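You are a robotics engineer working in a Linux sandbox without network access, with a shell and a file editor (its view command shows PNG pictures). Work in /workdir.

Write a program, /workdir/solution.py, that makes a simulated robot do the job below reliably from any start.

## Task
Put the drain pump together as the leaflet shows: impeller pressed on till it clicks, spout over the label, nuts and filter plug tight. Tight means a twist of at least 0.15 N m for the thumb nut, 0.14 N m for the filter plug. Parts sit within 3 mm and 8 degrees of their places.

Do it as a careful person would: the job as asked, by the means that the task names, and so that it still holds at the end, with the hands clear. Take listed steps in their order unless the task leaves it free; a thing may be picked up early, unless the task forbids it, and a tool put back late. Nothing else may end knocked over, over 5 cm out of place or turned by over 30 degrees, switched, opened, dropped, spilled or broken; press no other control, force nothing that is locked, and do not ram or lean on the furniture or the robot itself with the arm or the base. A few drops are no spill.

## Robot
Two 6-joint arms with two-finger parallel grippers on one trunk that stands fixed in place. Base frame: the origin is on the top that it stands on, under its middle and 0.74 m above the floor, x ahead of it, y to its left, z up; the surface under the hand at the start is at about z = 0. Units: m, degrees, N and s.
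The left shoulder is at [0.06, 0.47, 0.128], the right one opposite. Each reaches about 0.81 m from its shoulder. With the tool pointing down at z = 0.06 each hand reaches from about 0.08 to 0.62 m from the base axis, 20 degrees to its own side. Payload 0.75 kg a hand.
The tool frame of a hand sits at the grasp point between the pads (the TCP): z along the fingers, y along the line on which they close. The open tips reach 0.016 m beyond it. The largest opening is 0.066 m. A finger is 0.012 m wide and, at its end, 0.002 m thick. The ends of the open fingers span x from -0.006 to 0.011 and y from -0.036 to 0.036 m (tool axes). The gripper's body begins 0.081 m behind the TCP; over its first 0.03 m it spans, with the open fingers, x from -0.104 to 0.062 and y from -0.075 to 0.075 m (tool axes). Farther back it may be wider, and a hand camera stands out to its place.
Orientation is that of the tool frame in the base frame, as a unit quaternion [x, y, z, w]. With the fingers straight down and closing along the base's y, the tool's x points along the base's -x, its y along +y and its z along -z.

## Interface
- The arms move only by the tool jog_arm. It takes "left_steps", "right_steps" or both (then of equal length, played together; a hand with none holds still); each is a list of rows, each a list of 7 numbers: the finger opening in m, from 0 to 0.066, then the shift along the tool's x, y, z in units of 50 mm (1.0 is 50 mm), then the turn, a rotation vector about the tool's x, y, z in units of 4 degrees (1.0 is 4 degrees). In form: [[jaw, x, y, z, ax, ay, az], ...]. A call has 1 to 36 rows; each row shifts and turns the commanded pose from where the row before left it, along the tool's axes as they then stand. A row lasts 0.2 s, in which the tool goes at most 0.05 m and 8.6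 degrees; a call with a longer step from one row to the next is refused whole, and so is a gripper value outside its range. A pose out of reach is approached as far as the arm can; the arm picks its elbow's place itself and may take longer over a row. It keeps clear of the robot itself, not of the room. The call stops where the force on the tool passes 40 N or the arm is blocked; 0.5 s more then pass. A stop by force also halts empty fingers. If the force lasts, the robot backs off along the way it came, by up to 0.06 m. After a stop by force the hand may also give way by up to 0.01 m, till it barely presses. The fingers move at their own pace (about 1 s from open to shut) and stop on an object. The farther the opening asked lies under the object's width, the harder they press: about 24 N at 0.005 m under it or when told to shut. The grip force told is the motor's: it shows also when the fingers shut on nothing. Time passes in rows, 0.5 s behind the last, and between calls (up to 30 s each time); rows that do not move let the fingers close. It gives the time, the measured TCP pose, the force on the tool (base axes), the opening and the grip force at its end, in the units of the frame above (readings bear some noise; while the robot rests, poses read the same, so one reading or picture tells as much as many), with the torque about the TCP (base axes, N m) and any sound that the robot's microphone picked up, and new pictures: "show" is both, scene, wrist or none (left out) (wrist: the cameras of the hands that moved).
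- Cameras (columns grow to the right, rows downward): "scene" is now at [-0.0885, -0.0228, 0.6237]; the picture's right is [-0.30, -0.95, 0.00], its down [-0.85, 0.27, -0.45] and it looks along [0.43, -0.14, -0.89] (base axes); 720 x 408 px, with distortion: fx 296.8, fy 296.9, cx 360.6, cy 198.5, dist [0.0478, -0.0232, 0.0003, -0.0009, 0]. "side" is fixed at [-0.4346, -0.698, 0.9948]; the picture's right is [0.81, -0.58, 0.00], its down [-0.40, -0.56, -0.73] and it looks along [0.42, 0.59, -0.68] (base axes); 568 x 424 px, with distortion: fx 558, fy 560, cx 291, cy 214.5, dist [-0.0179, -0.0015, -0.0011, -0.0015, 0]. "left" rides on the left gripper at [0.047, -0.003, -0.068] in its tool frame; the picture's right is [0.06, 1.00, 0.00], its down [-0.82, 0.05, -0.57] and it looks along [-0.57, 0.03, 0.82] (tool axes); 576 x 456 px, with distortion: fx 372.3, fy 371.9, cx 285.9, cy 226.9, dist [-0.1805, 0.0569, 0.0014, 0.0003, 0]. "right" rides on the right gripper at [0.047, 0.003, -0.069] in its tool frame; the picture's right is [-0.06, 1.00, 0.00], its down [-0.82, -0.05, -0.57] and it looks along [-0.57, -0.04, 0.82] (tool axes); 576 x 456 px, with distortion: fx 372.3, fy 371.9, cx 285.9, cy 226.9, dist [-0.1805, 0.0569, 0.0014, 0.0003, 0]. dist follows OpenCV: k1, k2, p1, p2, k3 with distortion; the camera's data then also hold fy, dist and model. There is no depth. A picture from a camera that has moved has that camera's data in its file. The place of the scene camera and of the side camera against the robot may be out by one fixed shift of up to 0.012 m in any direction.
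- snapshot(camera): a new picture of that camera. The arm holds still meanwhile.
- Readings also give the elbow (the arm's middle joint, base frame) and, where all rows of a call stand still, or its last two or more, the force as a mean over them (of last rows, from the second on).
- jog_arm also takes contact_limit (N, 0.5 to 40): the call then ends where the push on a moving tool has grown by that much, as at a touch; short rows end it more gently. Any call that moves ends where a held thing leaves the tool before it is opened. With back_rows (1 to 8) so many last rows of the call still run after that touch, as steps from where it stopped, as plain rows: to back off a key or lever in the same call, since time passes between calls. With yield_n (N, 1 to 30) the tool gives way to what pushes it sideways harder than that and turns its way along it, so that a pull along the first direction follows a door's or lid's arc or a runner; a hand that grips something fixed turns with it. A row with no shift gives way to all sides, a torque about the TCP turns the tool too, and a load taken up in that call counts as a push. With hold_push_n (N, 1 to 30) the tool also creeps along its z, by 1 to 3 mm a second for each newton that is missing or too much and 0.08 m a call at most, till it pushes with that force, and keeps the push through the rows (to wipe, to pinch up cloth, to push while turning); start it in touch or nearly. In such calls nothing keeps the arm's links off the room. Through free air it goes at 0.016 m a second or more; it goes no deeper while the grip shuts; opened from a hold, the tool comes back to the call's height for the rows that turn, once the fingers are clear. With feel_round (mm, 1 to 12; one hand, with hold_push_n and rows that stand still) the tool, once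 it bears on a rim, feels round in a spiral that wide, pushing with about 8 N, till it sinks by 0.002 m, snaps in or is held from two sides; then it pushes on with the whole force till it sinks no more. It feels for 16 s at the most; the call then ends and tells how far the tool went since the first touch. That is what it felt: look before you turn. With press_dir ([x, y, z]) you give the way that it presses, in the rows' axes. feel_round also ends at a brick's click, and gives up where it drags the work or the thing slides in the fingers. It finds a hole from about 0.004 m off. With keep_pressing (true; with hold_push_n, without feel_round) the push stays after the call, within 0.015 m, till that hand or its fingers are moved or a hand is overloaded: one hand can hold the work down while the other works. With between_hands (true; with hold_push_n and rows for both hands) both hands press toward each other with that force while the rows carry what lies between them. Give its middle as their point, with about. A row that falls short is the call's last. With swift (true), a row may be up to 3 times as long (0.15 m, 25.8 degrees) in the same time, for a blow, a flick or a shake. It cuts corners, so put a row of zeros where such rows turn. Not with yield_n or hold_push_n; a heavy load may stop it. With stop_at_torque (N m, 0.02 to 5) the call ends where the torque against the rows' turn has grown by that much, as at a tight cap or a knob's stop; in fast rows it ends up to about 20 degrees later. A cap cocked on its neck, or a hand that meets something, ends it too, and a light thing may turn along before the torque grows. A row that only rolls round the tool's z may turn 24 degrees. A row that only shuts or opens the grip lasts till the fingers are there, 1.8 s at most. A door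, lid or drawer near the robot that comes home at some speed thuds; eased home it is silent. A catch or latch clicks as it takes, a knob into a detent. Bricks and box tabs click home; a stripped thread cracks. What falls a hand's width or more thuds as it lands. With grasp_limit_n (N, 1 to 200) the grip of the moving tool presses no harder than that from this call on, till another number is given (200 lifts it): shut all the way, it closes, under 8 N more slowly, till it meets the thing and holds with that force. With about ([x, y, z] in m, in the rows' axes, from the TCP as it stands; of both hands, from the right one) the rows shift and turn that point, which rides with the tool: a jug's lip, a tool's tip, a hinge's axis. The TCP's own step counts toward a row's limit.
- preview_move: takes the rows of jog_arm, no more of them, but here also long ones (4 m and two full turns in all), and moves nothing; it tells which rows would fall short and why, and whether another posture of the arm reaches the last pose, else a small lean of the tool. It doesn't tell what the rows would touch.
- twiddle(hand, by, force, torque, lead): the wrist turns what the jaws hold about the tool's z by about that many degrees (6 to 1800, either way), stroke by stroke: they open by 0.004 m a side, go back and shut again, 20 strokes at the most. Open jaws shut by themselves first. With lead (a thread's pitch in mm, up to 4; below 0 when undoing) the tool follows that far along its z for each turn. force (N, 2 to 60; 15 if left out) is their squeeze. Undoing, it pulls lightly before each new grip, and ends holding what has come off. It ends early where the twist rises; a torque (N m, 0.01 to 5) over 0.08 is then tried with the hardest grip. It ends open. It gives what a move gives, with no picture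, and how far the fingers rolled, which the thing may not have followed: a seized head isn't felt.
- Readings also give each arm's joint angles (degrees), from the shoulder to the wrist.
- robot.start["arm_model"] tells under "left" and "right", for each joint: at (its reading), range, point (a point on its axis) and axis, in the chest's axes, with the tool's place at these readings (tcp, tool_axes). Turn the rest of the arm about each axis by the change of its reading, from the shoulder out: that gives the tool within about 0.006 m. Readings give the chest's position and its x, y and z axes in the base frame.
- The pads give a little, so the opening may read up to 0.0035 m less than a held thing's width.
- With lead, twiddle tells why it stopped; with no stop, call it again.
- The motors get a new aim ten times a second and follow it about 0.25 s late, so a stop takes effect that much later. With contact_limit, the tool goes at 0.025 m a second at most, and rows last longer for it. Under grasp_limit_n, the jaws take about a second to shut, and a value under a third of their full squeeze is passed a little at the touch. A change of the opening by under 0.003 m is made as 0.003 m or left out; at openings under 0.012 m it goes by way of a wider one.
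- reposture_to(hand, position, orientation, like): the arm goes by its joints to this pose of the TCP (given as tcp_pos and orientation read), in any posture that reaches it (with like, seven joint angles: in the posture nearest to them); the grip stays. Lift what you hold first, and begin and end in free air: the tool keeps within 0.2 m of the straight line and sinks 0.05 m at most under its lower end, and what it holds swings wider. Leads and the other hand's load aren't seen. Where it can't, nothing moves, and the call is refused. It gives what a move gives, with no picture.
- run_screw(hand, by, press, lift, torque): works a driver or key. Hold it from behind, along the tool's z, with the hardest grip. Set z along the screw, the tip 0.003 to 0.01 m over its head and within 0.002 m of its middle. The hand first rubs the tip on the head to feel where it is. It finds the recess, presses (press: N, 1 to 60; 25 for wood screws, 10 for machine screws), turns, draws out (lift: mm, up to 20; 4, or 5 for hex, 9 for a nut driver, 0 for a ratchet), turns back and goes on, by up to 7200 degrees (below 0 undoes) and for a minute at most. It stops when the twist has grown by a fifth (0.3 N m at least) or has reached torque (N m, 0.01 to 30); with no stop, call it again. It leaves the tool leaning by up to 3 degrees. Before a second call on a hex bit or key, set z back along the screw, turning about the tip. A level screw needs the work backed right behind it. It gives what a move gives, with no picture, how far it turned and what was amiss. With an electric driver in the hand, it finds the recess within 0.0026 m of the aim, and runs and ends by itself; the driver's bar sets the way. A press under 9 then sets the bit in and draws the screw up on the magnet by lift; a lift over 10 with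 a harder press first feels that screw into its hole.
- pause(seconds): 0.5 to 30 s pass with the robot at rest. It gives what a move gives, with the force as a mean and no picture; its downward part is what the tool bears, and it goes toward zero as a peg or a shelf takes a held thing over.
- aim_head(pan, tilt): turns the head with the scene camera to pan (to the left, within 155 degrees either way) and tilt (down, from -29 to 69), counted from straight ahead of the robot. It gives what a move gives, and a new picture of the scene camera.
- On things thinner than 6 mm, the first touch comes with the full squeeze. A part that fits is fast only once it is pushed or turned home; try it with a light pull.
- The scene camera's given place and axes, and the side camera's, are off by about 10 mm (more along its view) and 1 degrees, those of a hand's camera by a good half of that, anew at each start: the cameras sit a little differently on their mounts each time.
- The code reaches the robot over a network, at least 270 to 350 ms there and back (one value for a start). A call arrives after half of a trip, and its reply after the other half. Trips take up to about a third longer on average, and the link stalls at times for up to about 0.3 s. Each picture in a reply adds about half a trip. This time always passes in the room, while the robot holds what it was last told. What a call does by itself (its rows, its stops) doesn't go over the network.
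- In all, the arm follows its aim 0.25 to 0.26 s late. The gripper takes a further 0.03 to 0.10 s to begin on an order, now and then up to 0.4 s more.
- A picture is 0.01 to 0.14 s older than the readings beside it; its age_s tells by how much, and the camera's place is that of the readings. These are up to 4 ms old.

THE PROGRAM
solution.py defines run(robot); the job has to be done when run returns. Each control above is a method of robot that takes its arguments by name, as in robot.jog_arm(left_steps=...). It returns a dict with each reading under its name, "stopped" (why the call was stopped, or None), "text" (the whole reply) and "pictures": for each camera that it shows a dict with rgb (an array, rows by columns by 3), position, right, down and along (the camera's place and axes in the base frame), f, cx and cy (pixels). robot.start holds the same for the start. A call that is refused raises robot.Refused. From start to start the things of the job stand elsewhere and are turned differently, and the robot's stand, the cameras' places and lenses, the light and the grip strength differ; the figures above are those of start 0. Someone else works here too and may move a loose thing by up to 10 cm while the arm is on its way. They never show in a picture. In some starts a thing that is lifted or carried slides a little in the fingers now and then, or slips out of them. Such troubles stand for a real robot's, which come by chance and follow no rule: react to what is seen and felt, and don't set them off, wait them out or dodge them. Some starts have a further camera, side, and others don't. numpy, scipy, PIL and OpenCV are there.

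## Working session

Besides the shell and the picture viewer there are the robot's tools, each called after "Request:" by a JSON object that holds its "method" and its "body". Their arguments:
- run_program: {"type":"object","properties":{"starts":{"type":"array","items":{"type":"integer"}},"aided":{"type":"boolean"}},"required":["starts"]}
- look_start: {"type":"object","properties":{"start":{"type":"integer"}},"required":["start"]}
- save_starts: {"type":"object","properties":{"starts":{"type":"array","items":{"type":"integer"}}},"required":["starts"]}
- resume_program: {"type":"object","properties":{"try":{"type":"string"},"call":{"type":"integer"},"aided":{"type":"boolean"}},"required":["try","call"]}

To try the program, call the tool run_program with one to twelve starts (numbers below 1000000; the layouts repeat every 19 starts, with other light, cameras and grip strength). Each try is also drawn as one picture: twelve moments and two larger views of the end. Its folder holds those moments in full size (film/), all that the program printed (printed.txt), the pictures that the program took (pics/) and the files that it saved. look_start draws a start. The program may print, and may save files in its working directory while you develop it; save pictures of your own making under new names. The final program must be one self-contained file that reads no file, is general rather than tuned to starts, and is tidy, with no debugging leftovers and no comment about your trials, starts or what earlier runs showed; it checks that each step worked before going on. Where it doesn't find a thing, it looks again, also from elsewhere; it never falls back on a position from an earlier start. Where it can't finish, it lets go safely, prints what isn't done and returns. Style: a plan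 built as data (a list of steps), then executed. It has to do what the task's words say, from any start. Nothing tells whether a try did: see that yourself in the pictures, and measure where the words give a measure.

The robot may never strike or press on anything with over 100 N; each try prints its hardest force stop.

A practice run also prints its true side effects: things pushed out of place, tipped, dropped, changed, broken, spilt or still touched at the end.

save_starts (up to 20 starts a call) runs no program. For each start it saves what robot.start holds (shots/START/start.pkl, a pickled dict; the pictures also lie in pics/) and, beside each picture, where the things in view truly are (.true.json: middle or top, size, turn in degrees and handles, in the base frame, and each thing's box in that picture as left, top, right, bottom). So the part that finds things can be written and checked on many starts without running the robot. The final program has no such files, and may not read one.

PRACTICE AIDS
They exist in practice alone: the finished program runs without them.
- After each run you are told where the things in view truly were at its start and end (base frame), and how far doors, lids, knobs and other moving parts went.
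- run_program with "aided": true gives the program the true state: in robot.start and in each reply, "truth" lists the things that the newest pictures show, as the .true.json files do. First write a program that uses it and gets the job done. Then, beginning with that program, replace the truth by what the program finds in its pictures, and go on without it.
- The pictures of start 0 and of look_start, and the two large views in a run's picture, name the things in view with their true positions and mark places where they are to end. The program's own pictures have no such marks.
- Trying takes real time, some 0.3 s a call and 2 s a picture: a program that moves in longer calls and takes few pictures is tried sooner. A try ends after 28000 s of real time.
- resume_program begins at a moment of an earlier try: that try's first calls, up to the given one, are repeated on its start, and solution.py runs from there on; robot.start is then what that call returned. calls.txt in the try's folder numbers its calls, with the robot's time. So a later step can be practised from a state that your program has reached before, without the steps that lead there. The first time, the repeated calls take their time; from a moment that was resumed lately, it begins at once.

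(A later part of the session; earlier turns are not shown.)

```bash
cd /workdir && cat src/80_job.py
```

```text
# ---------------------------------------------------------------- the job

@dataclass
class Grip:
    """How a part is taken."""
    height: float             # of the fingertips over its foot
    width: float
    force: float = 200.0
    gap: float = 16.0         # how much wider the fingers open
    yaw: float = 0.0          # of the hand against the part, where the part is not round
    aside: float = 0.0        # of the fingertips from its axis, along the line on which they close

    def opening(self):
        return min(self.width + self.gap, WIDEST)

    def tool(self, place, yaw):
        return upright(place, yaw) @ frame((0, self.aside, self.height)) @ DOWN @ frame((-PAD, 0, -TIP))


@dataclass
class Press:
    """How the fingertips push a part home."""
    opening: float
    home: float               # the height of its foot there
    click: bool = False


@dataclass
class Hook:
    """How a close-fitting disc or ring gets past the spigot's rim: tilted, its low edge first, then sideways."""
    tilt: float
    start: float              # its offset toward the low side as it goes down
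    end: float                # and when that edge is drawn against the spigot


@dataclass
class Thread:
    """How a part is screwed down, stroke by stroke."""
    height: float             # of the fingertips over its foot
    sweep: float              # of one stroke
    pitch: float
    turns: float              # from the thread's start to where it bears
    off: float                # of its axis from the wrist's, along the tool's x
    notch: float              # by which it is tightened between two readings of the twist
    lean: float = 0.0         # of the hand, away from the housing
    sink: float = 0.0         # of the hand's aim in a stroke, to keep the pump down on the table


@dataclass
class Fitting:
    """A part and its place in the motor's frame. Its foot meets the pump at the height `rim`,
    is let go at `drop` and then lies at `seat`."""
    name: str
    shape: Shape
    board: str                # on which it lies at first
    side: str                 # of the hand that puts it on
    grip: Grip
    rim: float
    drop: float
    seat: float
    at: tuple = (0.0, 0.0)
    guide: str = None         # the part whose axis it goes onto
    yaw: float = 0.0          # of the hand against the motor
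    lean: float = 0.0         # of the part toward the side on which it is held
    hook: Hook = None
    press: Press = None
    thread: Thread = None


TIGHT = 0.26     # N m: the twist that is asked for, and a margin for the noise of its reading


class Job:
    def __init__(self, robot, fittings):
        self.link, self.belief = Link(robot), Belief()
        self.hands = {side: Hand(self.link, self.belief, side) for side in ("left", "right")}
        self.bench = Bench(self.link, self.belief)
        self.motor, self.parts, self.fittings = self.bench.motor, self.bench.parts, fittings
        self.parts.update({fitting.name: Thing(self.belief, fitting.name, fitting.shape) for fitting in fittings})
        self.hand = None      # the one at work

    # ------------------------------------------------------------ getting about

    def lifted(self, pose):
        """This pose, raised till the fingers and their load clear everything."""
        hang = max(self.hand.held()[2, 3], TIP) if self.hand.load else TIP
        return shifted(pose, max(self.bench.headroom() + hang - pose[2, 3], 0) * UP)

    def travel(self, goal):
        start = self.hand.pose()
        if np.linalg.norm((goal - start)[:2, 3]) < 15:
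            self.hand.move(goal, stride=12)
        else:
            self.hand.move(self.lifted(start), self.lifted(goal), goal)

    def clear_out(self):
        self.hand.move(self.lifted(self.hand.pose()), stride=8, learn=False)

    def park(self):
        hand = self.hand
        rest = shifted(DOWN, (230, -340 * hand.inward, 220))
        self.clear_out()
        hand.move(rest, learn=False)
        hand.reposture(hand.joints)
        self.hand = None

    def survey(self):
        start = self.link.robot.start["pictures"]
        for side, self.hand in self.hands.items():
            self.hand.find_fingers(Picture(start[side]))
            self.park()
        if self.bench.survey(Picture(start["scene"])):
            return
        for pan, tilt in ((0, 62), (12, 55), (-12, 55), (0, 45)):
            if self.bench.survey(Picture(self.link.call("aim_head", pan=pan, tilt=tilt)["pictures"]["scene"])):
                return
        raise Trouble("the motor and the boards are not in sight")

    def use(self, side):
        """Brings a hand in. Its looks at the motor from three sides tell where both of them truly are."""
        if self.hand is self.hands[side] and self.motor.known:
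            return self.hand
        if self.hand:
            self.park()
        hand = self.hand = self.hands[side]
        place, self.motor.known = self.motor.place(), False
        for yaw, lean, distance in ((60, 15, 220), (90, 0, 190), (20, 25, 190)):
            self.travel(hand.vantage(place + FLANGE * UP, distance, hand.inward * yaw * DEG, lean * DEG))
            picture = hand.picture()
            hand.find_fingers(picture)
            self.motor.known |= (self.bench.track(hand, picture, self.motor)
                                 or self.bench.search(hand, picture, self.motor, place, 130))
            place = self.motor.place() if self.motor.known else place
        if not self.motor.known:
            raise Trouble("the motor is not in sight")
        return hand

    def look_at_pump(self):
        picture = self.hand.picture()
        if not self.bench.track(self.hand, picture, self.motor):
            self.motor.known = False
            raise Trouble("the motor is not where it was")
        if self.hand.load:
            self.bench.observe_load(self.hand, picture)
        return picture

    # ------------------------------------------------------------ taking a part

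    def find(self, part):
        """Looks where the part should be and, if it is not there, round about."""
        hand, bench = self.hand, self.bench
        board = bench.boards[hand.side]
        loose = [self.parts[fitting.name] for fitting in self.fittings
                 if fitting.board == hand.side and not self.parts[fitting.name].carrier or fitting.name == part.name]
        views = [(board.place(), 0), (board.place(), 50), (self.motor.place(), 60)]
        if part.last is not None:
            views.insert(0, (part.last, 60))
        views += [(anchor.place() + (x, y, 0), 30) for anchor in (self.motor, board)
                  for x, y in ((130, 0), (-110, 0), (0, 130), (0, -130))]
        hand.jaw = WIDEST
        for centre, yaw in views:
            centre = np.array([*centre[:2], bench.ground(centre)])
            vantage = hand.vantage(centre, 270, hand.inward * yaw * DEG, 15 * DEG)
            if not hand.reaches(self.lifted(hand.pose()), vantage):
                continue
            self.travel(vantage)
            picture = hand.picture()
            for anchor in (board, self.motor):
                if np.linalg.norm((anchor.place() - centre)[:2]) < 140:
                    bench.track(hand, picture, anchor)
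            for other in loose:
                if other.known and not bench.track(hand, picture, other):
                    other.lose()
            for other in loose:
                if not other.known:
                    bench.search(hand, picture, other, centre, 140)
            if part.known:
                return
        raise Trouble(f"the {part.name} is not in sight")

    def roomiest(self, fitting, place, yaws, best):
        """Of these yaws of the hand at a part, the one that leaves it the most room, and is near the best."""
        hand, hull = self.hand, hand_hull(fitting.grip.opening())

        def cost(yaw):
            tool = fitting.grip.tool(place, yaw)
            return (self.bench.crowding(carry(tool, hull), self.parts[fitting.name]) + abs(wrap(yaw - best))
                    + 100 * (not hand.reaches(self.lifted(hand.pose()), self.lifted(tool), tool)))

        return min(yaws, key=cost)

    def grip_yaw(self, fitting):
        """The yaw of the hand against the part."""
        part = self.parts[fitting.name]
        own, best = yaw_of(part.pose()), yaw_of(self.bench.boards[self.hand.side].pose())
        if part.shape is IMPELLER:
            yaws = best + wrap(own + fitting.grip.yaw - best, 90 * DEG) + np.radians([0, 90, -90])
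        elif part.shape is HOUSING:
            yaws, best = own + np.radians(np.arange(-60, 181, 20)), own
        else:
            yaws = best + np.radians(np.arange(-105, 106, 15))
        return self.roomiest(fitting, part.place(), yaws, best) - own

    def pick(self, fitting):
        hand, part, grip = self.hand, self.parts[fitting.name], fitting.grip
        self.find(part)
        anchor = min((self.motor, self.bench.boards[hand.side]), key=lambda thing: np.linalg.norm(thing.place() - part.place()))
        hand.jaw = grip.opening()
        yaw = self.grip_yaw(fitting)
        note("pick", part.name, part.place(), "yaw", (yaw + yaw_of(part.pose())) / DEG, truth(self, part.name))  # dev

        def over(up):
            return shifted(grip.tool(part.place(), yaw_of(part.pose()) + yaw), up * UP)

        def look():
            picture = hand.picture()
            anchor.doubt(0.3, 0, 0.2)
            self.bench.observe(hand, picture, anchor)
            if not self.bench.track(hand, picture, part):
                part.lose()
                raise Trouble(f"the {part.name} is not where it was")

        for up in (45, 8):
            self.travel(over(part.shape.height - grip.height + up))
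            look()
        hand.approach(over(3), 1.0)
        look()
        hand.approach(over(0), 0.8)
        hand.grip(0, grasp_limit_n=grip.force)
        hold = inverse(hand.pose()) @ part.pose()
        note("grip", hand.opening(), hand.reading("gripper_force"), hold[:3, 3])  # dev
        if abs(hand.opening() - grip.width) > 4.5:
            raise Trouble(f"the fingers have not closed on the {part.name}")
        hold[1, 3] = -grip.aside
        hand.take(part, hold)
        self.bench.observe_load(hand, hand.picture())
        hand.rise(32, stride=5)
        self.bench.observe_load(hand, hand.picture())

    def set_down(self, fitting, spot):
        hand, back = self.hand, inverse(self.hand.held())
        spot = np.array([*spot[:2], self.bench.ground(spot)])
        yaw = self.roomiest(fitting, spot, np.radians(np.arange(-90, 91, 30)), 0)
        goal = upright(spot, yaw + yaw_of(DOWN) - yaw_of(back)) @ back
        self.travel(shifted(goal, 12 * UP))
        hand.move(shifted(goal, -0.5 * UP), stride=1.5, learn=False)
        hand.relax()
        self.open_and_leave(hand.opening() + 10)

    def pass_over(self, fitting):
        """Stands a part on the table, before or behind the motor, where the other hand reaches it."""
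        if not self.use(fitting.board).load:
            self.pick(fitting)
        x = self.motor.place()[0]
        self.set_down(fitting, np.array([x + np.copysign(108, 215 - x), 0, 0]))

    def open_and_leave(self, opening):
        hand = self.hand
        if hand.load:
            hand.let_go()
        hand.grip(min(opening, WIDEST))
        self.clear_out()

    # ------------------------------------------------------------ putting it on

    def over(self, fitting, foot, miss=(0, 0), tilt=0.0):
        """The tool's pose that holds the load over its place, with its foot at this height."""
        motor, back = self.motor.pose(), inverse(self.hand.held())
        axis = self.parts[fitting.guide].place() if fitting.guide else carry(motor, (*fitting.at, 0))
        place = (*(axis[:2] + miss), foot)
        if fitting.shape is HOUSING:
            return upright(place, yaw_of(motor)) @ back
        return (upright(place, yaw_of(motor) + fitting.yaw) @ frame(axes=rotation((-fitting.lean, tilt, 0)))
                @ upright((0, 0, 0), yaw_of(DOWN) - yaw_of(back)) @ back)

    def report(self, fitting, tag):  # dev
        hand = self.hand  # dev
        held = hand.pose() @ hand.held()  # dev
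        note(tag, "load", held[:3, 3] - self.motor.place(), "tilt", held[:2, 2] / DEG, "F", hand.reading("contact_force"), "w", hand.opening(), truth(self, fitting.name))  # dev

    def hover(self, fitting):
        self.travel(self.lifted(self.over(fitting, fitting.rim)))
        self.look_at_pump()
        for up, tolerance in ((12, 3.0), (3, 1.0)):
            self.hand.approach(self.over(fitting, fitting.rim + up), tolerance)
            self.look_at_pump()
            self.report(fitting, "hover")  # dev

    def enter(self, fitting):
        """Lowers the load past the rim; where it bears on the rim, it tries again a little aside."""
        hand, depth = self.hand, min(5, fitting.rim - fitting.drop + 1)
        for attempt in range(8):
            miss = (attempt > 1) * 0.8 * np.array([np.cos(2.4 * attempt), np.sin(2.4 * attempt)])
            hand.approach(self.over(fitting, fitting.rim + 2, miss))
            hand.move(self.over(fitting, fitting.rim - depth, miss), stride=1.5, learn=False)
            self.look_at_pump()
            self.report(fitting, "enter")  # dev
            if hand.foot() < fitting.rim - depth / 2:
                return
        raise Trouble(f"the {fitting.name} does not go on")

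    def lower(self, fitting):
        hand, push = self.hand, 0
        while hand.foot() > fitting.drop + 1.5 and push < 7:
            before = hand.foot()
            hand.move(self.over(fitting, max(before - (3 if push else 16), fitting.drop - 0.5)), stride=1.5, learn=False, push=push)
            push += 2 * (hand.foot() > before - 1.5)
            self.report(fitting, f"lower {push}")  # dev
        if hand.foot() > fitting.drop + 3:
            raise Trouble(f"the {fitting.name} is stuck on its way down")

    def hook_in(self, fitting):
        hand, hook = self.hand, fitting.hook
        low_side = upright((0, 0, 0), yaw_of(self.motor.pose()) + fitting.yaw)[:2, 0]
        floor = fitting.seat + fitting.shape.radius * np.sin(hook.tilt)
        for up, offset, stride in ((5, hook.start, 3), (-0.5, hook.start, 1), (-0.5, hook.end, 0.7)):
            hand.move(self.over(fitting, floor + up, offset * low_side + DEV.get('miss', 0), hook.tilt), stride=stride, learn=False)
            self.report(fitting, "hook")  # dev
            if up > 0:
                self.look_at_pump()

    def sits(self, fitting, yaw=0.0):
        """Sees whether a part that has left the fingers lies at its place."""
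        hand, part = self.hand, self.parts[fitting.name]
        hand.jaw = WIDEST
        place = carry(self.motor.pose(), (*fitting.at, fitting.seat + part.shape.height / 2))
        for turn in (0, 35):
            facing = yaw_of(self.motor.pose()) + hand.inward * turn * DEG
            self.travel(self.lifted(hand.vantage(place, 130, facing)))
            picture = self.look_at_pump()
            part.put(upright((*fitting.at, fitting.seat), yaw), 1.0, 2.5, 8 if part.shape.period else 0.1, self.motor)
            off = self.bench.askew(hand, picture, part)
            note("placed", part.name, off if off is None else off / [1, 1, 1, DEG, DEG, DEG], truth(self, part.name))  # dev
            if off is not None and np.hypot(*off[:2]) < 2.5 and off[2] < (5 if fitting.press else 2):
                self.bench.observe(hand, picture, part)
                if not fitting.press:
                    part.set_height(fitting.seat)
                return True
        part.lose()
        return False

    def fit(self, fitting):
        """Puts a part on the pump, unless it is there."""
        hand, part = self.use(fitting.side), self.parts[fitting.name]
        if part.carrier:
            return
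        if not hand.load:
            place = carry(self.motor.pose(), (*fitting.at, 0))
            if part.last is not None and np.linalg.norm((part.last - place)[:2]) < 10 and self.sits(fitting):
                return
            self.pick(fitting)
        self.hover(fitting)
        if fitting.drop < fitting.rim:
            self.enter(fitting)
            self.lower(fitting)
        if fitting.hook:
            self.hook_in(fitting)
        else:
            hand.relax()
        yaw = yaw_of(inverse(self.motor.pose()) @ hand.pose() @ hand.held())
        self.open_and_leave(fitting.grip.width + (5 if fitting.grip.aside else 8))
        if not self.sits(fitting, yaw):
            raise Trouble(f"the {fitting.name} is not at its place")

    def press(self, fitting):
        """Puts a part on and pushes it home with the fingertips, harder and harder."""
        self.fit(fitting)
        hand, part, press = self.hand, self.parts[fitting.name], fitting.press
        home, heard = press.home + part.shape.height, len(self.link.sounds)

        def tips_at(height):
            axis = self.parts[fitting.guide].place()[:2]
            return upright((*axis, height), yaw_of(self.motor.pose())) @ DOWN @ frame((-PAD, 0, -TIP))

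        def clicked():
            return any("snap" in sound or "click" in sound for sound in self.link.sounds[heard:])

        top = part.place()[2] + part.shape.height
        hand.jaw = press.opening
        self.travel(tips_at(top + 15))
        self.look_at_pump()
        hand.approach(tips_at(top + 4), 0.7)
        push, stalls = 0, 0
        while push < 34 and not clicked() and (press.click or stalls < 3):
            before = hand.tips()
            hand.move(tips_at(before - (1.5 if push else 3)), stride=1.5, learn=False, push=push)
            if hand.tips() > before - 0.6:
                push, stalls = push + 2.5, stalls + (hand.tips() < home + 1.5)
            note("press", push, hand.tips(), hand.reading("contact_force"), truth(self, part.name))  # dev
            if hand.tips() < home - 4:
                part.lose()
                raise Trouble(f"the {part.name} is not under the fingers")
        depth = hand.tips()
        self.open_and_leave(press.opening)
        if depth > home + 2 or press.click and not clicked():
            raise Trouble(f"the {part.name} has not gone home")
        part.set_height(press.home)

    # ------------------------------------------------------------ screwing it down

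    def stroke_start(self, fitting, up=0.0):
        thread = fitting.thread
        foot = fitting.seat - thread.pitch * min(self.parts[fitting.name].turns, thread.turns)
        place = carry(self.motor.pose(), (*fitting.at, foot + thread.height + up))
        return (upright(place, yaw_of(self.motor.pose()) + fitting.yaw) @ frame(axes=rotation((0, -thread.lean, 0)))
                @ DOWN @ upright((0, 0, 0), -thread.sweep / 2) @ frame((-thread.off, 0, -TIP)))

    def straddle(self, fitting):
        """Sets the open fingers round a part, for the start of a stroke."""
        hand = self.hand
        hand.jaw = fitting.grip.width + 8
        if np.linalg.norm((hand.pose() - self.stroke_start(fitting))[:3, 3]) > 8:
            self.travel(self.lifted(self.stroke_start(fitting)))
            self.look_at_pump()
            hand.move(self.stroke_start(fitting, fitting.shape.height - fitting.thread.height + 5), stride=6)
        self.look_at_pump()
        hand.approach(self.stroke_start(fitting), 0.8)
        hand.relax()

    def stroke(self, fitting, steps, force, limit):
        """One stroke. It is cut short where the twist passes the limit, and tells whether it was."""
        hand, part, thread = self.hand, self.parts[fitting.name], fitting.thread
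        wide, turned, tight = hand.jaw, 0.0, False
        twists = []  # dev
        while turned < 0.999 * thread.sweep and not tight:
            sink = [] if turned or not thread.sink else [(0, thread.sink, 0)]
            hand.twirl((0, 0, 0), *sink, (0, 0, thread.sweep / steps), (0, 0, 0), grasp_limit_n=force)
            turned, twist, width = turned + thread.sweep / steps, hand.twist(), hand.opening()
            twists.append(twist)  # dev
            if twist > limit:
                hand.twirl((0, 0, 0))
                tight = (twist + hand.twist()) / 2 > limit
        torque = hand.reading("wrist_torque")  # dev
        hand.twirl((wide, -thread.sink, 0), (wide, 0, 0), (wide, 0, -turned))
        hand.drag = max(hand.drag - 0.1 * (hand.twist() + 2 * hand.drag), 0)
        note("stroke", np.array(twists), torque, width, part.turns, truth(self, part.name), truth(self, "housing")[-7:], truth(self, "motor")[-17:], "drag", hand.drag)  # dev
        if abs(width - fitting.grip.width) > 4:
            if not self.sits(fitting):
                raise Trouble(f"the {part.name} is gone")
            raise Trouble(f"the fingers have not closed on the {part.name}")
        part.turns += 0.94 * turned / (360 * DEG)
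        part.set_height(fitting.seat - thread.pitch * min(part.turns, thread.turns))
        return tight

    def strokes(self, fitting, *how):
        """Makes one stroke after the other, and sets the hand anew now and then or where it has crept."""
        hand = self.use(fitting.side)
        while True:
            self.straddle(fitting)
            for _ in range(14):
                yield self.stroke(fitting, *how)
                if np.linalg.norm((hand.pose() - self.stroke_start(fitting))[:3, 3]) > 3.5:
                    break

    def run_down(self, fitting):
        """Puts a part on and screws it down lightly, till shortly before it bears."""
        part = self.parts[fitting.name]
        if not part.carrier:
            self.fit(fitting)
        for _ in self.strokes(fitting, 1, 8, np.inf):
            if part.turns > fitting.thread.turns - 0.55:
                return

    def tighten(self, fitting):
        """Screws on with the hardest grip, till two strokes meet the full twist."""
        part, count = self.parts[fitting.name], 0
        end = part.turns + fitting.thread.turns / 2
        for tight in self.strokes(fitting, round(fitting.thread.sweep / fitting.thread.notch), 200, TIGHT):
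            count += tight
            if count == 2:
                return
            if part.turns > end:
                raise Trouble(f"the {part.name} does not get tight")

    # ------------------------------------------------------------ after trouble

    def recover(self, regrip):
        """Takes the hand clear; a load stays in it, or is stood on the board to be taken anew."""
        hand = self.hand
        if hand and hand.load:
            self.clear_out()
            if regrip:
                fitting = next(fitting for fitting in self.fittings if fitting.name == hand.load.name)
                self.set_down(fitting, self.bench.free_spot(hand.side))
        elif hand:
            hand.relax()
            self.open_and_leave(hand.opening() + 8 if hand.jaw == 0 else hand.jaw)

    def retire(self):
        if self.hand:
            self.recover(regrip=True)
            self.hand.jaw = WIDEST
            self.park()


NUT_THREAD = Thread(7.5, 36 * DEG, 1.0, 5.9, 1.5, 6 * DEG, lean=6 * DEG)
PLUG_THREAD = Thread(30, 100 * DEG, 3.0, 2.15, 0.5, 4 * DEG, sink=4.0)
FITTINGS = ROTOR_IN, PLATE_ON, SEAL_ON, IMPELLER_ON, GASKET_ON, HOUSING_ON, RIGHT_NUT, LEFT_NUT, PLUG_IN = [
    Fitting("rotor", ROTOR, "left", "left", Grip(37, 8), FLANGE, 26, 26),
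    Fitting("bearing plate", PLATE, "left", "left", Grip(6.5, 21), 86, 65, 56, guide="rotor", hook=Hook(5 * DEG, -0.5, 2.5)),
    Fitting("seal", SEAL, "left", "left", Grip(2.5, 19, force=5), 86, 81.5, 80.5, guide="rotor", press=Press(11, 69)),
    Fitting("impeller", IMPELLER, "left", "left", Grip(6.5, 17, gap=12, yaw=45 * DEG), 86, 79.5, 79, guide="rotor",
            press=Press(5, 78, click=True)),
    Fitting("gasket", GASKET, "left", "left", Grip(1.8, 7.4, force=20, aside=30.8), 63, 63, 55.6, yaw=-90 * DEG, lean=3 * DEG,
            hook=Hook(8 * DEG, 2.0, -3.0)),
    Fitting("housing", HOUSING, "right", "right", Grip(49, 40.2, gap=18), STUD_TOP, 63.4, 63.4),
    Fitting("right nut", NUT, "right", "right", Grip(6.5, 24), STUD_TOP, 75, 75, (0, -STUD_SPAN), yaw=90 * DEG, thread=NUT_THREAD),
    Fitting("left nut", NUT, "right", "left", Grip(6.5, 24), STUD_TOP, 75, 75, (0, STUD_SPAN), yaw=-90 * DEG, thread=NUT_THREAD),
    Fitting("filter plug", PLUG, "right", "right", Grip(30, 43), 129.4, 108, 108, yaw=45 * DEG, thread=PLUG_THREAD),
]

# Both nuts are run down before either is tightened: one alone would tip the housing over the gasket.
PLAN = [
    ("find the motor and the boards", Job.survey),
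    ("put the rotor in", Job.fit, ROTOR_IN),
    ("put the bearing plate on", Job.fit, PLATE_ON),
    ("push the seal on", Job.press, SEAL_ON),
    ("press the impeller on till it clicks", Job.press, IMPELLER_ON),
    ("lay the gasket on", Job.fit, GASKET_ON),
    ("put the housing on, its spout over the label", Job.fit, HOUSING_ON),
    ("run the right nut down", Job.run_down, RIGHT_NUT),
    ("pass the left nut to the left hand", Job.pass_over, LEFT_NUT),
    ("run the left nut down", Job.run_down, LEFT_NUT),
    ("tighten the left nut", Job.tighten, LEFT_NUT),
    ("tighten the right nut", Job.tighten, RIGHT_NUT),
    ("go over the left nut again", Job.tighten, LEFT_NUT),
    ("screw the filter plug in", Job.run_down, PLUG_IN),
    ("tighten the filter plug", Job.tighten, PLUG_IN),
]
TRIES = 6


def attempt(job, title, action, *arguments):
    """Carries out a step, and tries it again after trouble. Tells whether it is done."""
    for count in range(TRIES):
        try:
            if count:
                job.recover(regrip=count % 2 == 0)
            action(job, *arguments)
            return True
        except Trouble as trouble:
            print(f"{title}: {trouble}")
            note("TROUBLE", title, trouble)  # dev
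    return False


def run(robot):
    job = Job(robot, FITTINGS)
    for index, step_of_plan in enumerate(PLAN):
        checkpoint(job, index)  # dev
        if not attempt(job, *step_of_plan):
            print("Not done:", "; ".join(title for title, *_ in PLAN[index:]))
            break
    else:
        print("The pump is put together.")
    attempt(job, "take the hand clear", Job.retire)
```

```bash
cd /workdir && cat src/10_geometry.py src/30_things.py src/40_filter.py src/50_arm.py
```

```text
from copy import copy, deepcopy
from dataclasses import dataclass

import cv2
import numpy as np
from scipy.spatial.transform import Rotation

DEG = np.pi / 180
UP = np.array([0.0, 0.0, 1.0])


# ---------------------------------------------------------------- poses

def rotation(vector):
    x, y, z = vector
    angle = np.sqrt(x * x + y * y + z * z)
    k = np.array([[0, -z, y], [z, 0, -x], [-y, x, 0]])
    if angle < 1e-9:
        return np.eye(3) + k
    return np.eye(3) + np.sin(angle) / angle * k + (1 - np.cos(angle)) / angle ** 2 * k @ k


def rotvec(matrix):
    return Rotation.from_matrix(matrix).as_rotvec()


def frame(position=(0, 0, 0), axes=None):
    pose = np.eye(4)
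    pose[:3, 3] = position
    if axes is not None:
        pose[:3, :3] = axes
    return pose


def upright(position, yaw=0.0):
    return frame(position, rotation(UP * yaw))


def step(six):
    """The pose of a shift (first three numbers) and a rotation vector (last three)."""
    return frame(six[:3], rotation(six[3:]))


def unstep(pose):
    return np.r_[pose[:3, 3], rotvec(pose[:3, :3])]


def inverse(pose):
    return frame(-pose[:3, :3].T @ pose[:3, 3], pose[:3, :3].T)


def carry(pose, points):
    return np.asarray(points, float) @ pose[:3, :3].T + pose[:3, 3]


def shifted(pose, by):
    return frame(pose[:3, 3] + by, pose[:3, :3])


def yaw_of(pose):
    return np.arctan2(pose[1, 0], pose[0, 0])


def wrap(angle, period=2 * np.pi):
    return (angle + period / 2) % period - period / 2


def unit(vectors):
    return vectors / (np.linalg.norm(vectors, axis=-1, keepdims=True) + 1e-12)


def spread(x, y, z, tilt, yaw):
    """The covariance of a pose from standard deviations in mm and degrees."""
    return np.diag(np.square([x, y, z, tilt * DEG, tilt * DEG, yaw * DEG]))


def line(start, goal, stride, turn=6 * DEG):
    """Poses along the straight way to the goal."""
    way = unstep(inverse(start) @ goal)
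    count = int(max(np.linalg.norm(way[:3]) / stride, np.linalg.norm(way[3:]) / turn)) + 1
    return [start @ step(way * k / count) for k in range(1, count + 1)]


def jacobian(function, x, delta):
    base = function(x)
    return base, np.stack([(function(x + d) - base) / d.sum() for d in np.diag(delta)], axis=1)



# ---------------------------------------------------------------- the things, in mm

@dataclass(eq=False)
class Shape:
    solids: list
    height: float
    radius: float
    period: float = 0.0            # of its symmetry about z; 0 if it is round
    rests: tuple = (0.0,)          # heights over its board at which it may lie
    stand: Tube = None             # the room that its stand takes up on the board


# The motor's frame: x from the label to the coil, y along the studs, z up from the table.
FLANGE = 55.0
SPIGOT_TOP = 59.6
STUD_SPAN = 47.0
STUD_TOP = 87.0
MOTOR_FLANGE = Block((-37.1, -60.2, 49.3), (37.1, 60.2, FLANGE), "dark")
MOTOR_BASE = Block((-55, -74.9, 0.3), (55, 74.9, 4.3), "grey", pitch=5, weight=0.5)
MOTOR = Shape([
    MOTOR_FLANGE,
    MOTOR_BASE,
    Tube(26.08, FLANGE, SPIGOT_TOP, "any", bore=22.35, weight=0.7),
    Spot(10.77, FLANGE),
    Tube(3.0, FLANGE, STUD_TOP - 1, "any", at=(0, STUD_SPAN), weight=0.2),
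    Tube(3.0, FLANGE, STUD_TOP - 1, "any", at=(0, -STUD_SPAN), weight=0.2),
    Block((-32, -33.4, 4), (30, 33.4, 49.3), "any", weight=0),
    Block((30, -25.8, 7), (50, 25.8, 37), "orange", pitch=2.5, weight=0.5),
], STUD_TOP, 70, 360 * DEG)

BOARD_TOP = 11.0
BOARD_HALF = 98.9
BOARD = Shape([Block((-BOARD_HALF, -BOARD_HALF, 3), (BOARD_HALF, BOARD_HALF, BOARD_TOP), "pale blue", pitch=5)],
              BOARD_TOP, 140, 90 * DEG)

ROTOR = Shape([Tube(9.85, 0, 26, "dark", face="light"), Tube(4.0, 26, 58.5, "any", weight=0.5), Spot(2.9, 60, cue="any", weight=3)],
              60, 10, stand=Tube(17, 0, 11, "any"))
PLATE = Shape([Tube(21.5, 0, 4, "light"), Tube(10.45, 4, 13, "yellow"), Spot(4.4, 13)], 13, 21.5)
SEAL = Shape([Tube(9.35, 0, 9, "blue"), Spot(4.25, 9, weight=0.5)], 9, 9.5)
IMPELLER = Shape([Tube(8.5, 0, 13.5, "yellow")]
                 + [Placed(Block((8.5, -1.29, 2), (19, 1.29, 11.3), "yellow", pitch=2.2), upright((0, 0, 0), k * 90 * DEG))
                    for k in range(4)], 14, 19, 90 * DEG)
GASKET = Shape([Tube(34.5, 0, 6, "red", bore=27.1)], 6, 34.5, rests=(8.0, 0.0), stand=Tube(38, 0, 6.5, "any"))

EAR_TOP = 6.6
NECK_TOP = 66.0
SPOUT = frame((0, 0, 23.7), rotation((0, -90 * DEG, 0)))
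HOUSING = Shape([
    Tube(34.7, 2, 5.4, "white", weight=0.5),
    Tube(28.7, 5.4, 43.65, "white"),
    Tube(20.1, 43.65, NECK_TOP, "white"),
    Spot(15.43, NECK_TOP, weight=2),
    Block((-11.1, 31, 2), (11.1, 62, EAR_TOP), "white"),
    Block((-11.1, -62, 2), (11.1, -31, EAR_TOP), "white"),
    Spot(3.5, EAR_TOP, (0, STUD_SPAN), weight=2),
    Spot(3.5, EAR_TOP, (0, -STUD_SPAN), weight=2),
    Placed(Tube(10.65, 28, 56.5, "white"), SPOUT),
    Placed(Spot(7.6, 56.5, weight=2), SPOUT),
], NECK_TOP, 63, 360 * DEG)
NUT = Shape([Tube(12.0, 4.9, 14.85, "yellow"), Spot(2.9, 14.85, cue="any", weight=2), Tube(7, 0, 4.9, "any", weight=0)], 15, 12.5)
PLUG = Shape([Tube(21.5, 26.5, 41.2, "teal", weight=0.5), Spot(19.9, 42, cue="any", weight=1.5),
              Tube(14.5, 0, 26.5, "any", weight=0)], 42, 22,
             rests=(4.0, 0.0), stand=Tube(20, 0, 29, "any"))

TIP = 15.7       # how far the fingertips reach beyond the TCP
PAD = 3.8        # the middle of the fingertips along the tool's x
WIDEST = 66.0


class Fingers:
    """Both fingers as a solid in the tool's frame."""

    def __init__(self, opening):
        self.opening = opening

    def holds(self, points, margin):
        x, y, up = points[..., 0], np.abs(points[..., 1]) - self.opening / 2, TIP - points[..., 2]
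        return np.min([up, x + 1.15 + 0.35 * up, 8.8 + 0.2 * up - x, y - 0.1 * up, 1.6 + 0.44 * up - y], axis=0) > -margin


def finger_outline(opening):
    """The edges of both fingers in the tool's frame."""
    runs = []
    for side in (1, -1):
        for start, end, outward, count in (
                ((-1.15, 0, TIP), (-16.85, 4.4, -30), (-1, -1, 0), 22),
                ((-1.15, 0, TIP), (8.8, 0, TIP), (0, -1, 0.3), 7),
                ((8.8, 1.6, TIP), (17.86, 21.9, -30), (1, 0.3, 0), 22)):
            points = (np.linspace(start, end, count + 2)[1:-1] + (0, opening / 2, 0)) * (1, side, 1)
            runs.append((points, np.tile(unit(points[-1] - points[0]), (count, 1)),
                         np.tile(np.multiply(outward, (1, side, 1)), (count, 1)),
                         np.tile(CUES["dark"], (count, 1)), np.ones(count)))
    return Outline(*(np.concatenate(column) for column in zip(*runs)))


def hand_hull(opening):
    """Points on the outside of the fingers and under the gripper's body and camera, in the tool's frame."""
    fingers = [(x, side * (opening / 2 + y), TIP - up) for up in range(0, 72, 4) for side in (1, -1)
               for x in np.linspace(-1.2 - 0.42 * up, 8.8 + 0.3 * up, 4) for y in (0.1 * up, 1.6 + 0.44 * up)]
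    body = [(x, y, -81) for x in np.linspace(-104, 62, 12) for y in np.linspace(-75, 75, 11)]
    camera = [(x, y, -58) for x in (35, 50, 65) for y in (-18, 0, 18)]
    return np.array(fingers + body + camera)


def finger_shadows(opening):
    """Each finger's silhouette from the hand's camera, as a polygon in the tool's frame."""
    corners = np.array([(-30, 8, -66), (-16.85, 4.4, -30), (-1.15, 0, TIP), (8.8, 0, TIP), (8.8, 1.6, TIP),
                        (13.3, 11.8, -7), (17.9, 21.9, -30), (27, 28, -38), (24, 45, -45), (0, 70, -60)])
    dense = np.concatenate([np.linspace(a, b, 5) for a, b in zip(corners, corners[1:])])
    return [(dense + (0, opening / 2, 0)) * (1, side, 1) for side in (1, -1)]


# ---------------------------------------------------------------- what is known

class Belief:
    """A Kalman filter over named groups of numbers."""

    def __init__(self):
        self.mean, self.covariance, self.slices = np.zeros(0), np.zeros((0, 0)), {}

    def __getitem__(self, name):
        return self.mean[self.slices[name]]

    def start(self, name, mean, deviations):
        """Sets a group anew, apart from all others."""
        if name not in self.slices:
            self.slices[name] = slice(len(self.mean), len(self.mean) + len(mean))
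            self.mean, self.covariance = np.pad(self.mean, (0, len(mean))), np.pad(self.covariance, (0, len(mean)))
        self.fade(name, 0.0, deviations)
        self.mean[self.slices[name]] = mean

    def fade(self, name, keep, deviations):
        """Lets a group drift toward zero, where it scatters by `deviations`."""
        group = self.slices[name]
        self.mean[group] *= keep
        self.covariance[group] *= keep
        self.covariance[:, group] *= keep
        self.loosen(name, np.sqrt(1 - keep ** 2) * np.asarray(deviations))

    def loosen(self, name, deviations):
        group = self.slices[name]
        self.covariance[group, group] += np.diag(np.square(deviations))

    def expect(self, pose_now, names, radius):
        """What a camera should see of a thing of this radius: the pose that `pose_now()` makes of the
        named groups, its covariance with what blurred edges add, and its slopes."""
        pose, slopes = pose_now(), np.zeros((6, len(self.mean)))
        back = inverse(pose)
        for index in np.concatenate([np.arange(len(self.mean))[self.slices[name]] for name in names]):
            self.mean[index] += 1e-5
            change = back @ pose_now()
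            self.mean[index] -= 1e-5
            slopes[:, index] = change[(0, 1, 2, 2, 0, 1), (3, 3, 3, 1, 2, 0)] / 1e-5
        blur = 0.0008 * np.linalg.norm(pose[:3, 3])
        noise = spread(blur, blur, blur, blur / radius / DEG, blur / radius / DEG)
        noise[:3, :3] += np.outer(back[:3, 3], back[:3, 3]) * (blur / radius) ** 2
        return pose, slopes @ self.covariance @ slopes.T + noise, slopes

    def learn(self, expectation, match):
        """Takes in a match that was found with this expectation as its prior."""
        pose, covariance, slopes = expectation
        gain = self.covariance @ slopes.T @ np.linalg.inv(covariance)
        after = np.linalg.inv(np.linalg.inv(covariance) + match.information)
        self.mean += gain @ unstep(inverse(pose) @ match.pose)
        self.covariance -= gain @ (covariance - after) @ gain.T


# ---------------------------------------------------------------- the arms

class Trouble(Exception):
    """A step did not go as it should."""


class Link:
    """The robot, its latest readings and what it has heard."""

    def __init__(self, robot):
        self.robot, self.reply, self.listeners, self.sounds = robot, robot.start, [], []

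    def call(self, control, **arguments):
        try:
            reply = getattr(self.robot, control)(**arguments)
        except self.robot.Refused as refusal:
            raise Trouble(f"{control} was refused: {refusal}") from refusal
        self.reply = {**self.reply, **reply}
        self.sounds += [text for text in reply["text"].splitlines() if text.startswith("heard")]
        [note(text) for text in reply["text"].splitlines() if text.startswith(("heard", "stopped", "row"))]  # dev
        for listener in self.listeners:
            listener()
        return self.reply

    def picture(self, camera):
        self.call("pause", seconds=0.5)
        return Picture(self.call("snapshot", camera=camera)["pictures"][camera])


class Arm:
    """One arm in terms of its motors' angles. It aims beyond each joint's goal by what friction will hold back."""

    JOINTS = [0, 1, 3, 4, 5, 6]
    STIFFNESS = 250e3    # of a joint, in N mm a radian
    # How far a joint trails its aim when it moves either way, and how much more for each mm of its level reach.
    TRAIL = {1: np.radians([0.3, 0.3, -0.05, 0.25, 0.35, 0.3]), -1: np.radians([-0.3, -0.1, 0, -0.25, -0.3, -0.3])}
    SAG = {1: np.radians([0, -0.001, 0, 0, 0, 0]), -1: np.radians([0, -0.0046, -0.0036, 0, 0, 0])}

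    def __init__(self, link, side):
        self.link, self.side = link, side
        model = link.reply["arm_model"][side]
        chest = self.read_pose()[:3, 3] - 1000 * np.array(model["tcp"])
        self.zero = np.radians(model["at"])[self.JOINTS]
        self.limits = np.radians(model["range"])[self.JOINTS]
        self.axes = unit(np.array(model["axis"]))[self.JOINTS]
        self.points = 1000 * np.array(model["point"])[self.JOINTS] + chest
        self.home = frame(self.read_pose()[:3, 3], Rotation.from_matrix(np.transpose(model["tool_axes"])).as_matrix())
        self.trail = {way: trail.copy() for way, trail in self.TRAIL.items()}
        self.aim, self.jaw, self.drag = self.read_pose(), WIDEST, 0.02
        self.joints = self.read_joints()

    def reading(self, name):
        return self.link.reply[f"{self.side}_{name}"]

    def read_pose(self):
        return frame(1000 * np.array(self.reading("tcp_pos")), Rotation.from_quat(self.reading("orientation")).as_matrix())

    def read_joints(self):
        """The joint angles, made finer by the pose that is read with them."""
        joints = np.radians(self.reading("joint angles"))[self.JOINTS]
        pose, slopes = self.forward(joints)
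        weights = 1 / np.array([0.07] * 3 + [8e-4] * 3)
        system = np.r_[slopes * weights[:, None], np.eye(6) / 6e-4]
        misfit = np.r_[weights * self.gap(pose, self.read_pose()), np.zeros(6)]
        return joints + np.linalg.lstsq(system, misfit, rcond=None)[0]

    @staticmethod
    def gap(pose, goal):
        return np.r_[goal[:3, 3] - pose[:3, 3], rotvec(goal[:3, :3] @ pose[:3, :3].T)]

    def forward(self, joints):
        """The tool's pose and its slopes by the joints."""
        chain, axes, points = np.eye(4), np.empty((6, 3)), np.empty((6, 3))
        for k, (axis, point) in enumerate(zip(self.axes, self.points)):
            axes[k], points[k] = chain[:3, :3] @ axis, carry(chain, point)
            turn = rotation(axis * (joints[k] - self.zero[k]))
            chain = chain @ frame(point - turn @ point, turn)
        pose = chain @ self.home
        return pose, np.r_[np.cross(axes, pose[:3, 3] - points).T, axes.T]

    def solve(self, goal, joints):
        for _ in range(40):
            pose, slopes = self.forward(joints)
            change = np.linalg.lstsq(slopes, self.gap(pose, goal), rcond=None)[0]
            size = np.abs(change).max()
            joints = joints + change * min(1, 0.3 / (size + 1e-12))
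            if size < 1e-4:
                break
        if size > 1e-4 or (joints < self.limits[:, 0]).any() or (joints > self.limits[:, 1]).any():
            raise Trouble(f"the {self.side} arm cannot reach a pose")
        return joints

    def play(self, rows, **options):
        for first in range(0, len(rows), 36):
            stopped = self.link.call("jog_arm", **{f"{self.side}_steps": rows[first:first + 36]}, **options)["stopped"]
            if stopped:
                self.reposture(self.joints)
                raise Trouble(stopped)

    def send(self, aims, **options):
        """Plays commanded poses as rows."""
        rows = []
        for aim in aims:
            for pose in line(self.aim, aim, 48, 8.3 * DEG):
                change, self.aim = unstep(inverse(self.aim) @ pose), pose
                rows.append([self.jaw / 1000, *map(float, change[:3] / 50), *map(float, change[3:] / DEG / 4)])
        self.play(rows, **options)

    def twirl(self, *moves, **options):
        """Plays moves of (opening, shift, roll) along and about the tool's z. A bare roll stirs no other joint."""
        rows = []
        for self.jaw, shift, roll in moves:
            count = int(abs(roll) / (12.5 * DEG)) + 1
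            rows += [[self.jaw / 1000, 0, 0, float(shift / count / 50), 0, 0, float(roll / count / DEG / 4)]] * count
            self.aim = self.aim @ upright((0, 0, shift), roll)
        self.play(rows, **options)

    def twist(self):
        """The torque against a clockwise roll beyond the wrist's own drag, in N m."""
        return -self.read_pose()[:3, 2] @ self.reading("wrist_torque") - self.drag

    def aim_for(self, joints, ways=0, push=0.0):
        """The pose to command, so that joints moving these ways end at these angles and push down with this force."""
        levers = self.forward(joints)[1][2]
        ahead, back = (self.trail[way] + self.SAG[way] * np.abs(levers) for way in (1, -1))
        return self.forward(joints + (ahead + back) / 2 + ways * (ahead - back) / 2 - push * levers / self.STIFFNESS)[0]

    def follow(self, path, learn=True, push=0.0):
        """Takes the joints along a path. In free air it learns from where they end how far they trail."""
        start, aims = self.joints, []
        goal, turned, ways = start, start, np.zeros(6)
        for joints in path:
            moves = np.abs(joints - goal) > 0.03 * DEG
            turned = np.where(moves & (ways * (joints - goal) < 0), goal, turned)
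            ways, goal = np.where(moves, np.sign(joints - goal), ways), np.where(moves, joints, goal)
            aims.append(self.aim_for(goal, ways, push))
        self.send(aims + aims[-1:])
        trace("follow", self.side, "err", self.gap(self.forward(goal)[0], self.read_pose())[:3], "dq", (self.joints - goal) / DEG, "ways", ways, "F", self.reading("contact_force"))  # dev
        if learn:
            telling = (turned == start) | (np.abs(goal - turned) > 1.5 * DEG)
            for way in (1, -1):
                self.trail[way] += 0.25 * (telling & (ways == way)) * np.clip(goal - self.joints, -DEG, DEG)

    def reposture(self, joints):
        """Goes by the joints; this also makes the commanded pose known again."""
        self.aim = self.aim_for(joints)
        like = np.array(self.reading("joint angles"))
        like[self.JOINTS] = joints / DEG
        self.link.call("reposture_to", hand=self.side, position=(self.aim[:3, 3] / 1000).tolist(),
                       orientation=Rotation.from_matrix(self.aim[:3, :3]).as_quat().tolist(), like=like.tolist())
```

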